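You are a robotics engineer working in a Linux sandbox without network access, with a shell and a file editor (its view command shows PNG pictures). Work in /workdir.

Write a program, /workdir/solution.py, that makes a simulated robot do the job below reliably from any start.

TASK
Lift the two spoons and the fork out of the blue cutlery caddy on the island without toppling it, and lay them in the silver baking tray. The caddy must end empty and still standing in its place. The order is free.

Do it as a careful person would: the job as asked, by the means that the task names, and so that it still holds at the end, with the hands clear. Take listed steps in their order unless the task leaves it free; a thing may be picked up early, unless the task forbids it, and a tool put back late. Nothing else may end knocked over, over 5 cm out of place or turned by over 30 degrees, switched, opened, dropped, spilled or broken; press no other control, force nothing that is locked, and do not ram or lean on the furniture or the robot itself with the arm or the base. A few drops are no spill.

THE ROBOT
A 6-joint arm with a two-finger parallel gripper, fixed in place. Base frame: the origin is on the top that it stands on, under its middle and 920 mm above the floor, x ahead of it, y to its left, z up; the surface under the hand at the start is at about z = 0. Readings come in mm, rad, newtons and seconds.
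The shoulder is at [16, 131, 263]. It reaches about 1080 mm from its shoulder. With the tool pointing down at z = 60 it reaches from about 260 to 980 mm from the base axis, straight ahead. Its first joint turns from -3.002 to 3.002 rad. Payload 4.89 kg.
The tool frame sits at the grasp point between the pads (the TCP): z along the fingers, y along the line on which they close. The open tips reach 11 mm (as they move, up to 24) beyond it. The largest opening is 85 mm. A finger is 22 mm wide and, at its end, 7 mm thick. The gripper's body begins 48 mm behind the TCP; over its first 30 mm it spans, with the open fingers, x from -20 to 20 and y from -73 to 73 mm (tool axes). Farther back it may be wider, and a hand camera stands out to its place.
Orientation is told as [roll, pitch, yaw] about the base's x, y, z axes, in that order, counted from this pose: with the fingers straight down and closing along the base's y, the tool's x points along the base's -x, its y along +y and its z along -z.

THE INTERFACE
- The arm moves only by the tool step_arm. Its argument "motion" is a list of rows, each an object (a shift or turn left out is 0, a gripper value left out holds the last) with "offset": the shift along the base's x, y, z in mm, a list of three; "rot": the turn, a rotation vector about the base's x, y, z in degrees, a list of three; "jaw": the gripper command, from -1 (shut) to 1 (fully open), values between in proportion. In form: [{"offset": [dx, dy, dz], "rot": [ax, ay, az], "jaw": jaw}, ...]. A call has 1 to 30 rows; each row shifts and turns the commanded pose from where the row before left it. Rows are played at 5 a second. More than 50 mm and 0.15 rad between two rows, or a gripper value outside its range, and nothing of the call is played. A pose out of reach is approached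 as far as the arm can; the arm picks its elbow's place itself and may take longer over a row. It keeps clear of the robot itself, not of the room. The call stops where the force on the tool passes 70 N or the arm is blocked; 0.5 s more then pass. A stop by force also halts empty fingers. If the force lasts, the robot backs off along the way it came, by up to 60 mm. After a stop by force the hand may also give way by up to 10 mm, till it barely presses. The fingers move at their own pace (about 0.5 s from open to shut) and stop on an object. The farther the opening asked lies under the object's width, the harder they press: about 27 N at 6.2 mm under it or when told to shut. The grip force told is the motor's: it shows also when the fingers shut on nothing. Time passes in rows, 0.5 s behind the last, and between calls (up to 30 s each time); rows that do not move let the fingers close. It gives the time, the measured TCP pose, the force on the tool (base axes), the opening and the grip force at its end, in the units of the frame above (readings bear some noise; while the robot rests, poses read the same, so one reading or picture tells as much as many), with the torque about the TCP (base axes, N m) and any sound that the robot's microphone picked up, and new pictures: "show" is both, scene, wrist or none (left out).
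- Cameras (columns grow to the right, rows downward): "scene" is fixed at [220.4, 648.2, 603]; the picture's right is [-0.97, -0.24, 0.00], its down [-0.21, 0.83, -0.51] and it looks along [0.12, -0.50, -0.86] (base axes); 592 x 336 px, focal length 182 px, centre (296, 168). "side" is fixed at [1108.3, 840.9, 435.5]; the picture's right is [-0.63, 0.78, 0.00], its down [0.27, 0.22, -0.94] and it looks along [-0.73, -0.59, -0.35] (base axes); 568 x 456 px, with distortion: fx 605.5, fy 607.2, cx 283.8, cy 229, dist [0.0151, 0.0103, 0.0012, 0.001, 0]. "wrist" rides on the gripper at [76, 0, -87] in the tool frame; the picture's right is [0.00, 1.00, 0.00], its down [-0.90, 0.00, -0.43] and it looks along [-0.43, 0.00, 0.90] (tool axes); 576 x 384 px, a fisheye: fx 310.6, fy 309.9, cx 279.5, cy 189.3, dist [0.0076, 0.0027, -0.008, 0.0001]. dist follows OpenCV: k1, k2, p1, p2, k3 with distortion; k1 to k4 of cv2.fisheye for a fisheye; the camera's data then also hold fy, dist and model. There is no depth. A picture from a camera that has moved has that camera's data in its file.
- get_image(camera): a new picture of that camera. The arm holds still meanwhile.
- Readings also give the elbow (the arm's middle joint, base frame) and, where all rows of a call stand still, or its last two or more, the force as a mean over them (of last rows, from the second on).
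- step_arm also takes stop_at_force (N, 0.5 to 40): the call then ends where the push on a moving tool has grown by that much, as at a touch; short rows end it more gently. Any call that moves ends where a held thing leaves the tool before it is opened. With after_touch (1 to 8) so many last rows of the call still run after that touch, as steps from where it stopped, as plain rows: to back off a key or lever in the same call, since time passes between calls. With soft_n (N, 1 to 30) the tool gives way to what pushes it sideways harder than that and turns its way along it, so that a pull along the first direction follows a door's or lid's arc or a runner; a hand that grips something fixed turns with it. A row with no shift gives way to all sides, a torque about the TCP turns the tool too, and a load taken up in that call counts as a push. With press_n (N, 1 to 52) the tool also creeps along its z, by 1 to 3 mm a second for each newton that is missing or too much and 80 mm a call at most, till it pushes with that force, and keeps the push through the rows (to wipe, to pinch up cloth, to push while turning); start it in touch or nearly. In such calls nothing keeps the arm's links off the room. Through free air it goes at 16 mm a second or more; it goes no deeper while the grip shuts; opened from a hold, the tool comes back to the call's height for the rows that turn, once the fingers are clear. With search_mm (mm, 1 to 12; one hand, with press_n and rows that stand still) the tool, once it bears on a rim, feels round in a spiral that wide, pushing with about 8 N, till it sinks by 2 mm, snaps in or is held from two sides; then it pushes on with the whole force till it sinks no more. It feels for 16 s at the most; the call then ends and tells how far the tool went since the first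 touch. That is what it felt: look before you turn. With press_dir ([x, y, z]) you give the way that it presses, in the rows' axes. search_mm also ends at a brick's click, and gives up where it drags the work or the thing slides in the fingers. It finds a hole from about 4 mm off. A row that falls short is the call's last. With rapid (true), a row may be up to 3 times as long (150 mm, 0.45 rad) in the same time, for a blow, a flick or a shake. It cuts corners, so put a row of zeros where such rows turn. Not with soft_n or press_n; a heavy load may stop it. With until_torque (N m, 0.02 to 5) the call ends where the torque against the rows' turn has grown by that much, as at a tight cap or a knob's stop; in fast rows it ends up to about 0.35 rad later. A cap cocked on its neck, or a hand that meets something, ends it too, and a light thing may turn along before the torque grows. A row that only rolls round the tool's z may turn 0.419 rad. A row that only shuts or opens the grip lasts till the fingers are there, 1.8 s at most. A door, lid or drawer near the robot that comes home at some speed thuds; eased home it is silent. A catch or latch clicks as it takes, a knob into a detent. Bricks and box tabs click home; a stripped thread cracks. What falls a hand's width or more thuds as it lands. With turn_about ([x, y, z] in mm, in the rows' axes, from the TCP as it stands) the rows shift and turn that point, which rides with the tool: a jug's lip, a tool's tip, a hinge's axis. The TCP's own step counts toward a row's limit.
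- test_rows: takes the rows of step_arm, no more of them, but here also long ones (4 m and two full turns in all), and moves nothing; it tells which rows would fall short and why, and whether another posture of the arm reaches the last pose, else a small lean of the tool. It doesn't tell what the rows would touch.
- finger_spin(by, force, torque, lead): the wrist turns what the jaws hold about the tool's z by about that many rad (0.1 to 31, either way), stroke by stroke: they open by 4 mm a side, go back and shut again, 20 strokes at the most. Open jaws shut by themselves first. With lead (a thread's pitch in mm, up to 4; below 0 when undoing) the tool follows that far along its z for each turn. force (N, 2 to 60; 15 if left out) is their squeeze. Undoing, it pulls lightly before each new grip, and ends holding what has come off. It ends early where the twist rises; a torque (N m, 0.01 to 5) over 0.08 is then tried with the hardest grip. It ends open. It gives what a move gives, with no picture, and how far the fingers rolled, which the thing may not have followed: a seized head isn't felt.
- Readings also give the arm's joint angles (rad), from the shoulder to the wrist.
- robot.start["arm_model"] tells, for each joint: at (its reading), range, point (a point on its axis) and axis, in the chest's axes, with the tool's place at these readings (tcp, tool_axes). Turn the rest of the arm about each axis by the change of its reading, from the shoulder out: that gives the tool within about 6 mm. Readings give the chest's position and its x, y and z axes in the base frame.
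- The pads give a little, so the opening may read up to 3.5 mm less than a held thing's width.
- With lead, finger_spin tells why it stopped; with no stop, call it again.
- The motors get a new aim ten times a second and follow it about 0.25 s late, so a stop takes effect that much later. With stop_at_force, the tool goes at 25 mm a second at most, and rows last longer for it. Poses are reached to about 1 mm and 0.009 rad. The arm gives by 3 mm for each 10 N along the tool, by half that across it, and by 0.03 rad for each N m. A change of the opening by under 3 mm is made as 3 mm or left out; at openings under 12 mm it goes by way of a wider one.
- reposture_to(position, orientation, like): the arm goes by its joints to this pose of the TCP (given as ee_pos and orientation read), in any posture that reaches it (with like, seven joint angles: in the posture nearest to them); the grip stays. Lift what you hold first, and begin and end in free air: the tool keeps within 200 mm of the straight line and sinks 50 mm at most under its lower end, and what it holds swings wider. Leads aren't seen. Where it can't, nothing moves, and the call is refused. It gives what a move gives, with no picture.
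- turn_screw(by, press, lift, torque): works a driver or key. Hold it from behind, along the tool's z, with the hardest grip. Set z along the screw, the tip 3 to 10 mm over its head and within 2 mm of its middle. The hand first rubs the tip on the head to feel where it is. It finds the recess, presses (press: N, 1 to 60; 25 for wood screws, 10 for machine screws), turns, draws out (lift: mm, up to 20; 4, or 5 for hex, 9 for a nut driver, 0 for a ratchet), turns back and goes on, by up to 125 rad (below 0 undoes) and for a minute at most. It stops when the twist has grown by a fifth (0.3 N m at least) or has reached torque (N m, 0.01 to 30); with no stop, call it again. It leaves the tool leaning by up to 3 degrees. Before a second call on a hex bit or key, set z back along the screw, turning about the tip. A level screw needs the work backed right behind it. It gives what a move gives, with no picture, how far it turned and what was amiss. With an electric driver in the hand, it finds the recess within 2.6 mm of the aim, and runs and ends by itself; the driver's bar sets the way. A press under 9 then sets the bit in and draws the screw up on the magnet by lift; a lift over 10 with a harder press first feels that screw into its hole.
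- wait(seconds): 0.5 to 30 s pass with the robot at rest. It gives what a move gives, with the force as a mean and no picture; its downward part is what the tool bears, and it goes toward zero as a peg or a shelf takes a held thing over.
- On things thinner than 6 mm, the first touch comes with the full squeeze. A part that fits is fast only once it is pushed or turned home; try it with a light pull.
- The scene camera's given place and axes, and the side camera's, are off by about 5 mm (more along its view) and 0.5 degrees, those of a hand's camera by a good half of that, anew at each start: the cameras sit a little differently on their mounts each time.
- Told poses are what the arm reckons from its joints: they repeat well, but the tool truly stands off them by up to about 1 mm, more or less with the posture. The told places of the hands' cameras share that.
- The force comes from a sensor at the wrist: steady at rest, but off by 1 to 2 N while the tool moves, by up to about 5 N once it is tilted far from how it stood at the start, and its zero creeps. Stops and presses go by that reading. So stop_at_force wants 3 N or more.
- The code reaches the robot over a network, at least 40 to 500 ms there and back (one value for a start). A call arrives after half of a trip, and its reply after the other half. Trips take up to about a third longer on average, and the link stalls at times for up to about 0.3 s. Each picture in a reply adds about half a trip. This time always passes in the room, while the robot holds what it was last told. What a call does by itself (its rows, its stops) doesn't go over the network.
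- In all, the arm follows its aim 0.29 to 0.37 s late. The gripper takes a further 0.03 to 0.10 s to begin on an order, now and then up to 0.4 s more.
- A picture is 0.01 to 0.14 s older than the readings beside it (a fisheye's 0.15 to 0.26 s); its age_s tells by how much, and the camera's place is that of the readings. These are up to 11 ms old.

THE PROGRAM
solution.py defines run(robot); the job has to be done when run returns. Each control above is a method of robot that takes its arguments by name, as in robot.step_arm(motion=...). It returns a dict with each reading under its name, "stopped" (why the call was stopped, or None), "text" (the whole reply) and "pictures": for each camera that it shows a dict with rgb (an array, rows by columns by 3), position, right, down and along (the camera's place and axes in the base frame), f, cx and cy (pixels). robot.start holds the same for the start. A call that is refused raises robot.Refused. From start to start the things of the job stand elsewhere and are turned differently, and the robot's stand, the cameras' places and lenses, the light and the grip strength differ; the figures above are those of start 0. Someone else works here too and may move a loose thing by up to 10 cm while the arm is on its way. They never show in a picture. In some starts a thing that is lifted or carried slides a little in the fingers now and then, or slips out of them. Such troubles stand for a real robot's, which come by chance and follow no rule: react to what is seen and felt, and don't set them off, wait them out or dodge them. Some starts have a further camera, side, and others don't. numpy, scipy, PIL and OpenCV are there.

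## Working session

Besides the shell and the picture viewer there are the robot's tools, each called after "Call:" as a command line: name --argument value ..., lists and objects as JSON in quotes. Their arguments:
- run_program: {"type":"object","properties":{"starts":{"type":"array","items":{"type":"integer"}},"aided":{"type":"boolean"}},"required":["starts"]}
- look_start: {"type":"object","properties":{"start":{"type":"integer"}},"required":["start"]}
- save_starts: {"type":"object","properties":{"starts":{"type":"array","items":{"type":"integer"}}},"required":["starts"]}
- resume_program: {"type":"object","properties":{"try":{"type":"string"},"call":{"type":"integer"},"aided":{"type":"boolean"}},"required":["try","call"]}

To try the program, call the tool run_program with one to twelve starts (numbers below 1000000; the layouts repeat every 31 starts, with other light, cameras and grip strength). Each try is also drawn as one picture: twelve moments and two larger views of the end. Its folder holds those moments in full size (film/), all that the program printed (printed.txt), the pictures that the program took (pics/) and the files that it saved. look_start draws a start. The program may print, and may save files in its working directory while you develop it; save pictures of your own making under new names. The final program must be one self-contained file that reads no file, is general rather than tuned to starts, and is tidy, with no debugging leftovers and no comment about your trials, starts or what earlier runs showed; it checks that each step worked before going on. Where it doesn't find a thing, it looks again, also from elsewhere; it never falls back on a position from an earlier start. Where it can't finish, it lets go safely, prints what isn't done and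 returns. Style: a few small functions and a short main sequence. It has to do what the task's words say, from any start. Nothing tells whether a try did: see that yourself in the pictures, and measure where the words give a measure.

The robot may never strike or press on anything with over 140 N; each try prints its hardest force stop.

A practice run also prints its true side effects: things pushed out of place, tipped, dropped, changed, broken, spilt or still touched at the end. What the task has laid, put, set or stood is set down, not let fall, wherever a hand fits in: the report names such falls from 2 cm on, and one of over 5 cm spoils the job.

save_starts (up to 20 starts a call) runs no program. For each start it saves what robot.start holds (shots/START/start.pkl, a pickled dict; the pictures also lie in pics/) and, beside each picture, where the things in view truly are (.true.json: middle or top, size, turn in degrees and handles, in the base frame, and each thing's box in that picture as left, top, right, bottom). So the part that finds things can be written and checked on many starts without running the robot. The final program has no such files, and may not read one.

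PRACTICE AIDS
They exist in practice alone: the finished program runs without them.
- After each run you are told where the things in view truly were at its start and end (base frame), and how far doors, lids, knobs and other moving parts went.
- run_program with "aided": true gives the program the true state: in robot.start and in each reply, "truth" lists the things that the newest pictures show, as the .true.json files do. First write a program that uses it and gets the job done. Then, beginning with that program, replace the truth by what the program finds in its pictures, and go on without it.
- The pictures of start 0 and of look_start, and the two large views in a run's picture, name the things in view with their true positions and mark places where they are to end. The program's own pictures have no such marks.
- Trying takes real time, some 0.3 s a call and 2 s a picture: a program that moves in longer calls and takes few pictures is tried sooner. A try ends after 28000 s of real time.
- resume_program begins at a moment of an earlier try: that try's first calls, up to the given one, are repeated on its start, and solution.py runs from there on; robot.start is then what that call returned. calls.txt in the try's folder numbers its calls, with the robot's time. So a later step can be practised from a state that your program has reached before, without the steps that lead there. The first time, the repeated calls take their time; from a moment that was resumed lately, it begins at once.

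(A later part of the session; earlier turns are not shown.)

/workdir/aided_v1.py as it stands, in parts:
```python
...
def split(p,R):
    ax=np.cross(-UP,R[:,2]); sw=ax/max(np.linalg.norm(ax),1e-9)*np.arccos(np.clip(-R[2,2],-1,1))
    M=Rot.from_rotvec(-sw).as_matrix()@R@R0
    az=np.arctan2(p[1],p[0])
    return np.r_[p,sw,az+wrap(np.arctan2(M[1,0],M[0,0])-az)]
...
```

```bash
cd /workdir && cmp final.py solution.py && cmp solution.py runs/028_start95/solution.py && echo same
for s in 95 74; do echo "== $s"; python3 - <<E
rows=[l.split() for l in open('/workdir/runs/028_start$s/calls.txt')]
idx=[i for i,r in enumerate(rows) if r[3]=='test_rows']
for i in idx: print(' | '.join(f"{r[0]}:{r[1]} {r[3][:4]}" for r in rows[i:i+9]))
E
done
ls runs/028_start95/pics/*wrist.png | xargs -n1 basename | tr '\n' ' '; echo; ls runs/028_start74/pics/*wrist.png | xargs -n1 basename | tr '\n' ' '
python3 - <<'E'
from PIL import Image, ImageDraw
import glob
for tag in ('026','028'):
    ds=sorted(glob.glob(f'/workdir/runs/{tag}_start*'))
    W=Image.new('RGB',(640*3,380*4))
    for i,d in enumerate(ds):
        im=Image.open(d+'/film.png').convert('RGB').crop((0,610,640,990))
        ImageDraw.Draw(im).text((5,12),d.split('_')[-1],fill=(255,0,0))
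        W.paste(im,(640*(i%3),380*(i//3)))
    W.save(f'/workdir/ends_{tag}.png')
E
```

```text
same
== 95
39:72.2 test | 40:73.8 step | 41:78.6 step | 42:79.7 step | 43:80.1 get_ | 44:84.3 step | 45:85.7 step | 46:88.3 step | 47:88.7 test
47:88.7 test | 48:93.5 step | 49:94.7 step | 50:95.0 get_ | 51:97.5 step | 52:100.5 step | 53:102.3 step | 54:104.1 step | 55:106.1 step
88:185.9 test | 89:187.7 step | 90:193.2 step | 91:194.4 step | 92:194.8 get_ | 93:199.0 step | 94:200.4 step | 95:202.5 step | 96:204.3 step
115:244.9 test | 116:246.7 step | 117:252.2 step | 118:253.4 step | 119:253.8 get_ | 120:258.1 step | 121:259.4 step | 122:262.0 step | 123:262.4 test
123:262.4 test | 124:267.2 step | 125:268.4 step | 126:268.7 get_ | 127:271.2 step | 128:274.2 step | 129:276.0 step | 130:277.8 step | 131:279.9 step
164:366.1 test | 165:367.6 step | 166:373.0 step | 167:374.2 step | 168:374.7 get_ | 169:379.0 step | 170:380.3 step | 171:382.9 step | 172:383.3 test
172:383.3 test | 173:387.9 step | 174:389.1 step | 175:389.4 get_ | 176:391.9 step | 177:394.9 step | 178:396.6 step | 179:398.4 step | 180:401.3 step
== 74
39:68.3 test | 40:69.7 step | 41:75.4 step | 42:76.5 step | 43:76.7 get_ | 44:80.7 step | 45:82.0 step | 46:84.4 step | 47:84.6 test
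47:84.6 test | 48:88.6 step | 49:89.6 step | 50:89.8 get_ | 51:92.1 step | 52:94.9 step | 53:96.0 step | 54:97.6 step | 55:99.5 step
88:175.2 test | 89:177.0 step | 90:182.7 step | 91:183.7 step | 92:183.9 get_ | 93:188.0 step | 94:189.2 step | 95:190.8 step | 96:192.5 step
115:230.6 test | 116:232.0 step | 117:237.6 step | 118:238.7 step | 119:238.9 get_ | 120:243.0 step | 121:244.2 step | 122:246.7 step | 123:247.0 test
123:247.0 test | 124:251.0 step | 125:252.0 step | 126:252.2 get_ | 127:254.5 step | 128:257.3 step | 129:258.3 step | 130:260.0 step | 131:261.9 step
164:344.6 test | 165:346.0 step | 166:351.4 step | 167:352.5 step | 168:352.7 get_ | 169:356.8 step | 170:358.0 step | 171:360.5 step | 172:360.7 test
172:360.7 test | 173:364.7 step | 174:365.8 step | 175:366.0 get_ | 176:368.3 step | 177:371.1 step | 178:372.1 step | 179:373.7 step | 180:375.5 step
000_wrist.png 005_wrist.png 008_wrist.png 012_wrist.png 015_wrist.png 019_wrist.png 023_wrist.png 029_wrist.png 032_wrist.png 036_wrist.png 040_wrist.png 043_wrist.png 047_wrist.png 054_wrist.png 063_wrist.png 075_wrist.png 078_wrist.png 082_wrist.png 085_wrist.png 091_wrist.png 095_wrist.png 098_wrist.png 102_wrist.png 105_wrist.png 108_wrist.png 115_wrist.png 124_wrist.png 127_wrist.png 130_wrist.png 134_wrist.png 137_wrist.png 140_wrist.png 146_wrist.png 154_wrist.png 164_wrist.png 168_wrist.png 171_wrist.png 174_wrist.png 179_wrist.png 182_wrist.png 185_wrist.png 189_wrist.png 192_wrist.png 195_wrist.png 201_wrist.png 209_wrist.png 219_wrist.png 222_wrist.png 225_wrist.png 228_wrist.png 233_wrist.png 236_wrist.png 239_wrist.png 242_wrist.png 245_wrist.png 249_wrist.png 
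000_wrist.png 004_wrist.png 008_wrist.png 012_wrist.png 015_wrist.png 019_wrist.png 023_wrist.png 028_wrist.png 032_wrist.png 035_wrist.png 039_wrist.png 042_wrist.png 046_wrist.png 053_wrist.png 062_wrist.png 073_wrist.png 077_wrist.png 081_wrist.png 084_wrist.png 089_wrist.png 093_wrist.png 096_wrist.png 099_wrist.png 103_wrist.png 106_wrist.png 112_wrist.png 121_wrist.png 124_wrist.png 127_wrist.png 131_wrist.png 134_wrist.png 137_wrist.png 143_wrist.png 151_wrist.png 161_wrist.png 165_wrist.png 168_wrist.png 171_wrist.png 176_wrist.png 179_wrist.png 182_wrist.png 185_wrist.png 189_wrist.png 192_wrist.png 198_wrist.png 206_wrist.png 215_wrist.png 219_wrist.png 222_wrist.png 225_wrist.png 230_wrist.png 233_wrist.png 236_wrist.png 239_wrist.png 242_wrist.png 246_wrist.png 
```

View /workdir/ends_028.png

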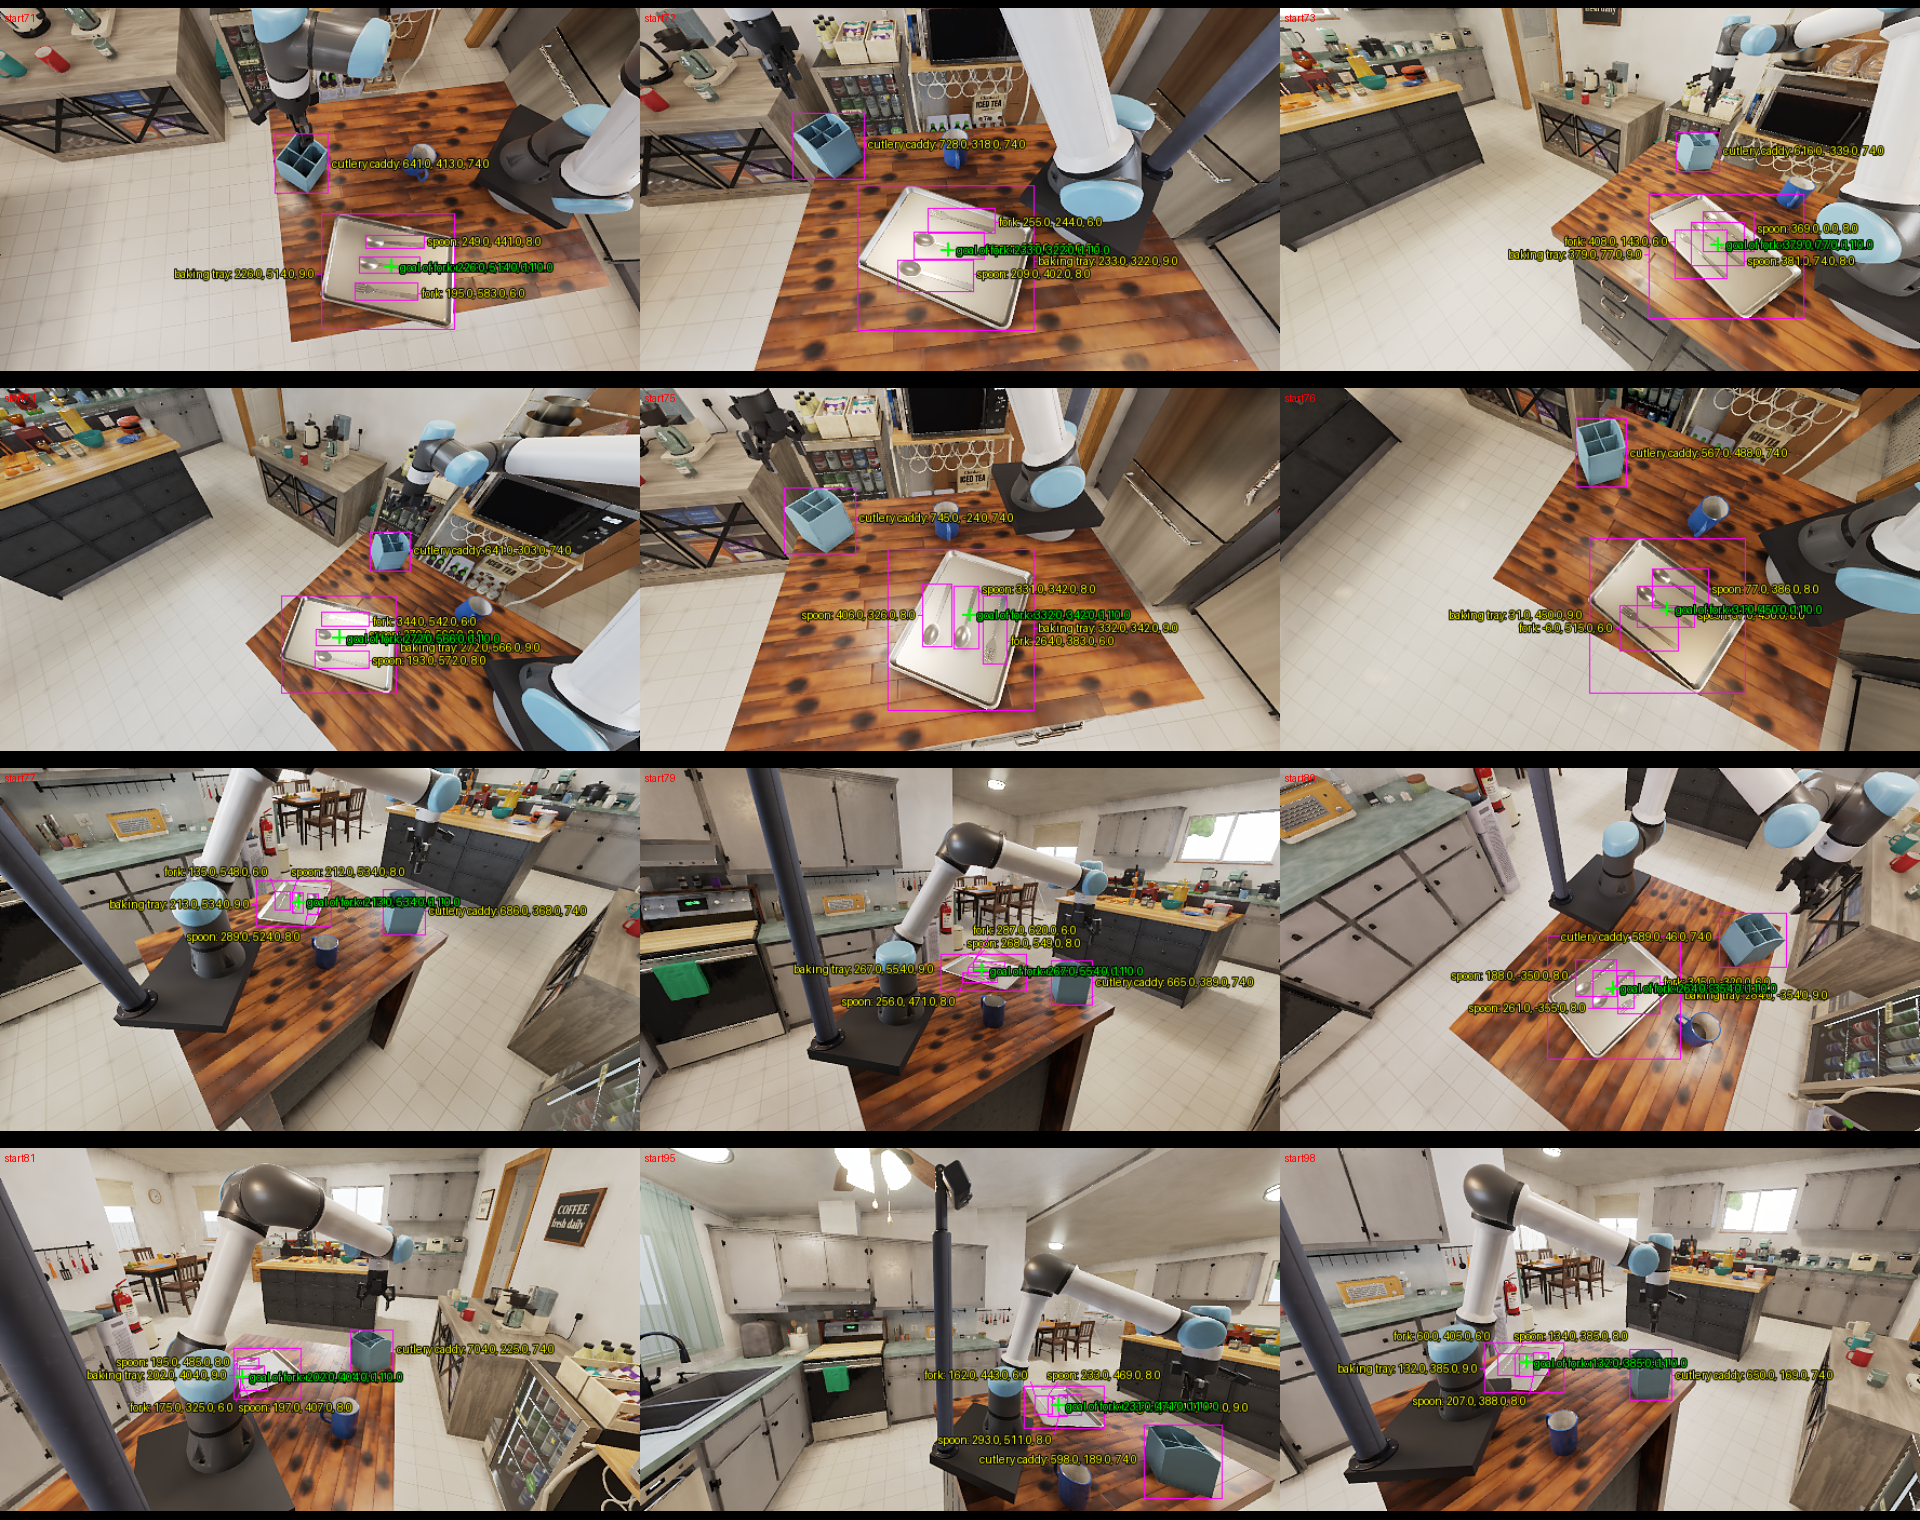

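View /workdir/ends_026.png

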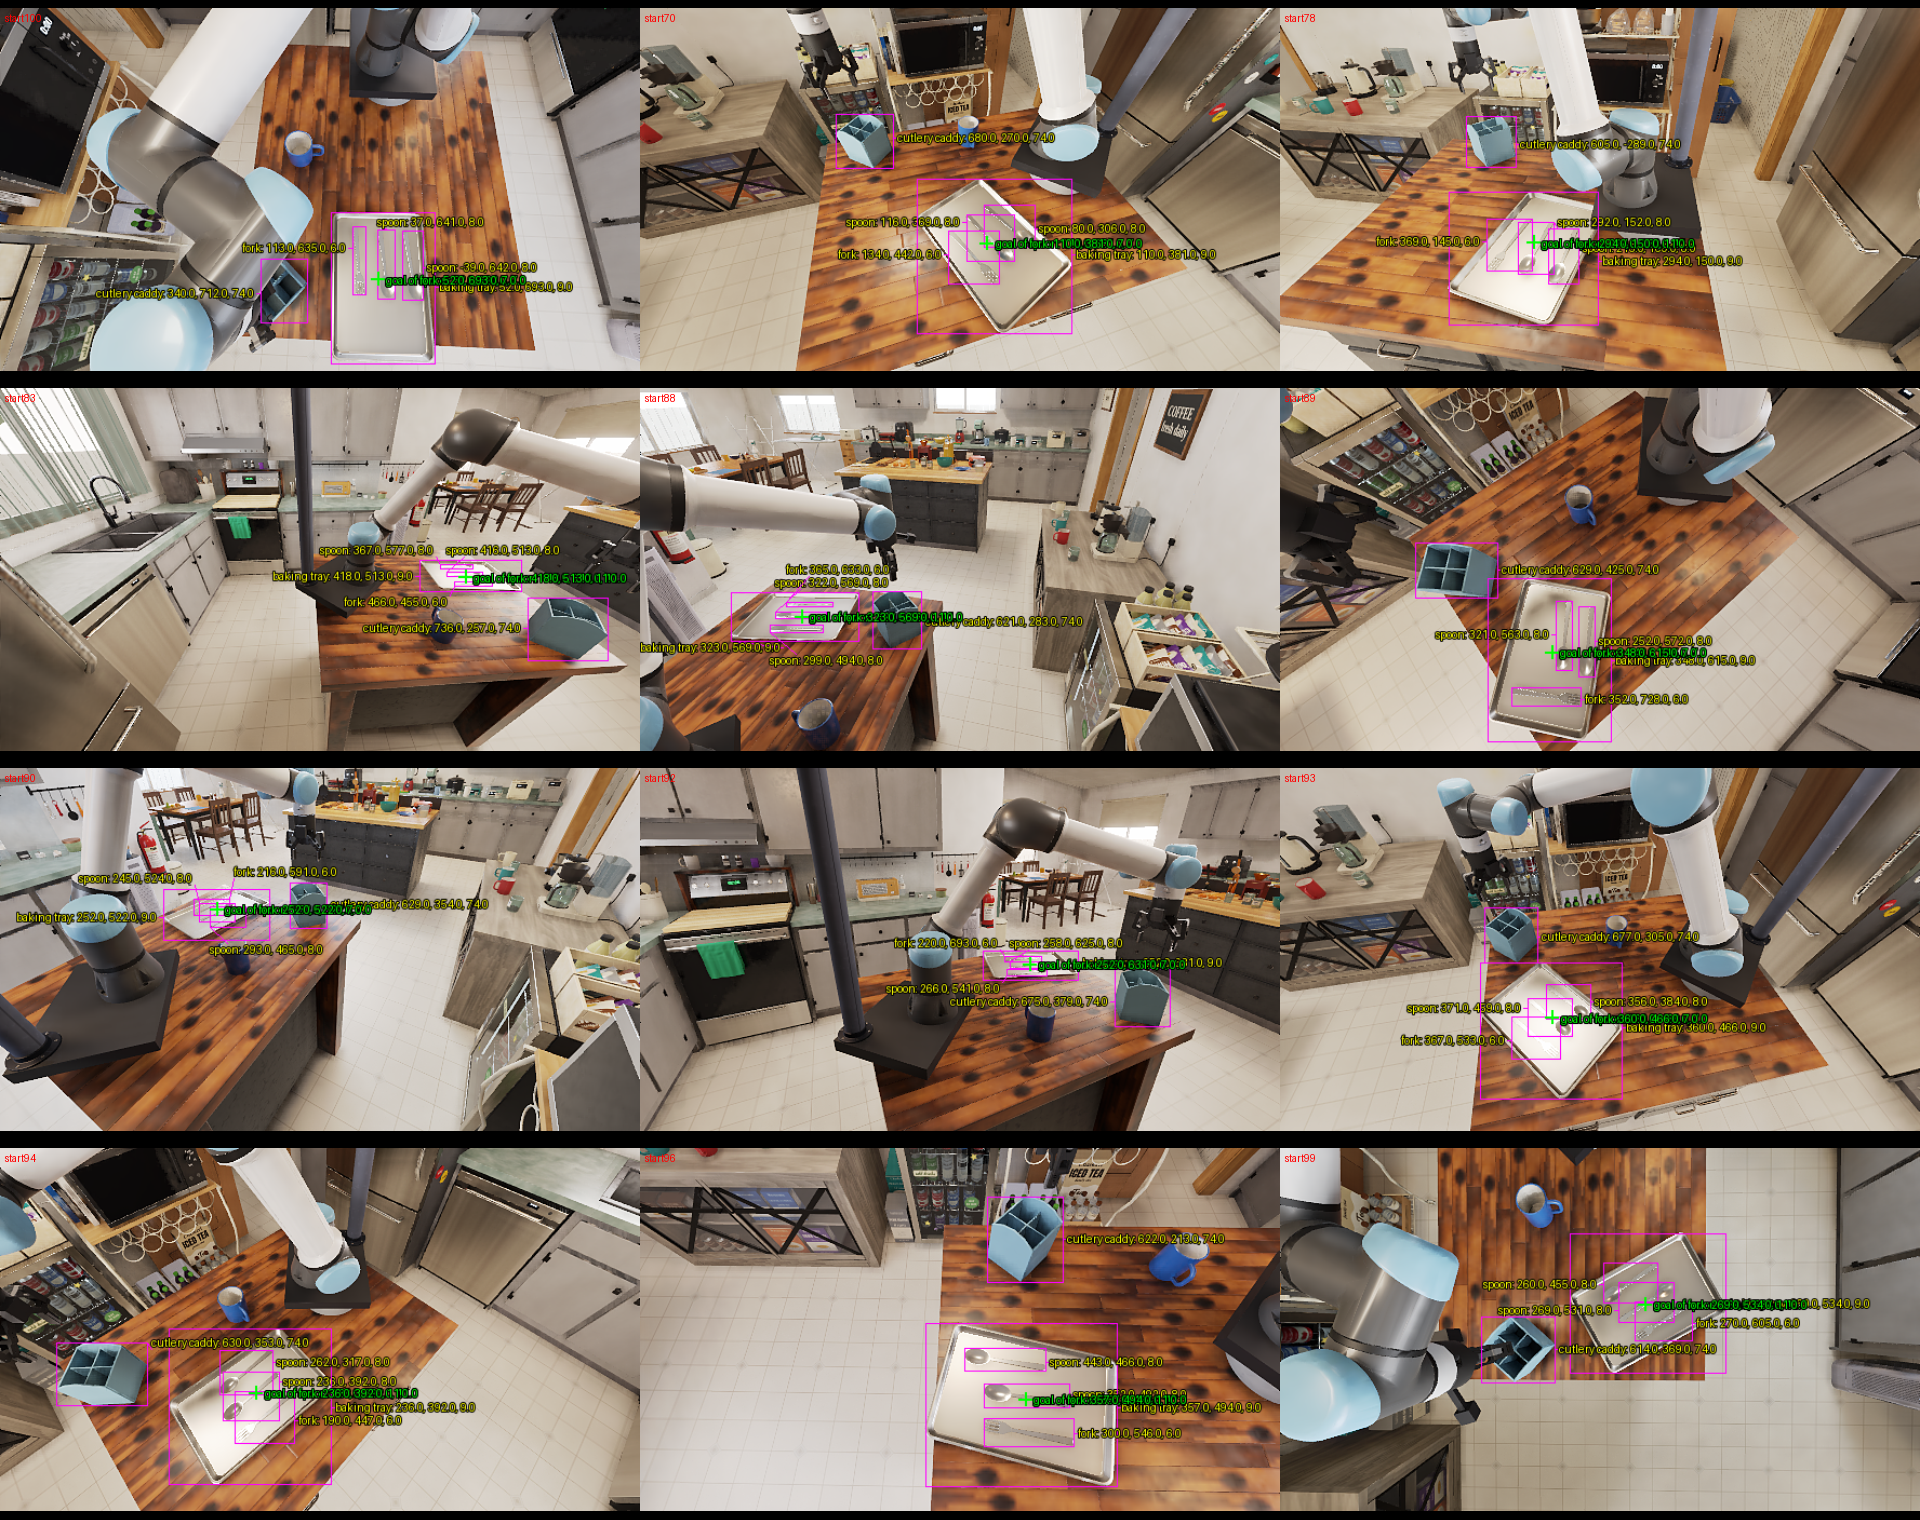

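```bash
cd /workdir && python3 - <<'E'
from PIL import Image
W=Image.new('RGB',(576*3,384*2))
for r,(s,fs) in enumerate(((95,('105','115','137')),(74,('103','112','134')))):
    for i,f in enumerate(fs):
        W.paste(Image.open(f'/workdir/runs/028_start{s}/pics/{f}_wrist.png'),(576*i,384*r))
W.save('/workdir/m70.png')
E
grep -nE "open\(|log|truth|start [0-9]|trial[^s]|debug" solution.py
```

```text
(no output)
```

View /workdir/m70.png

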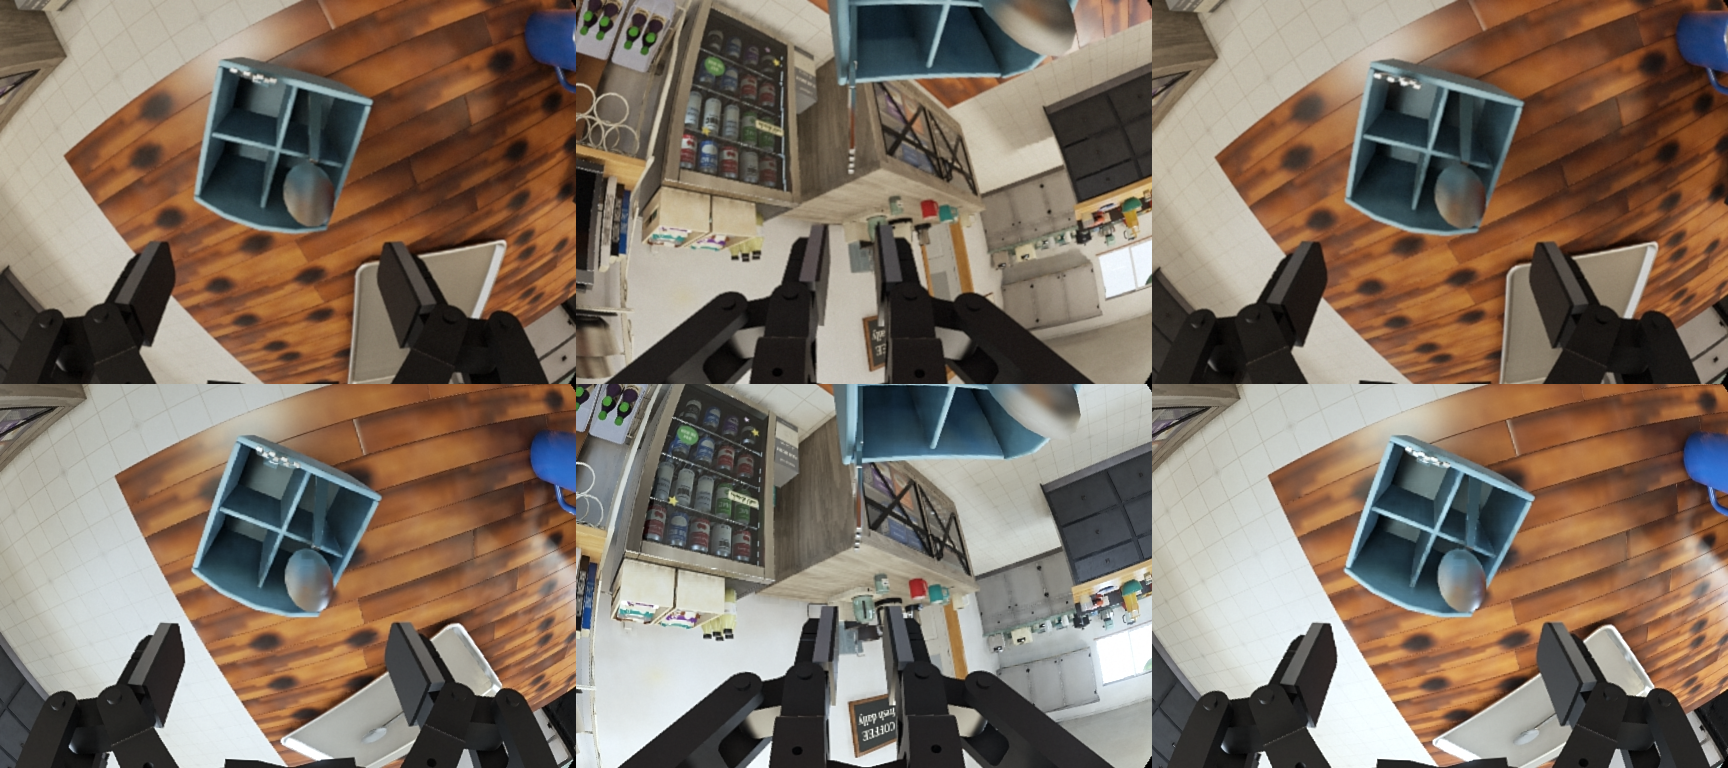

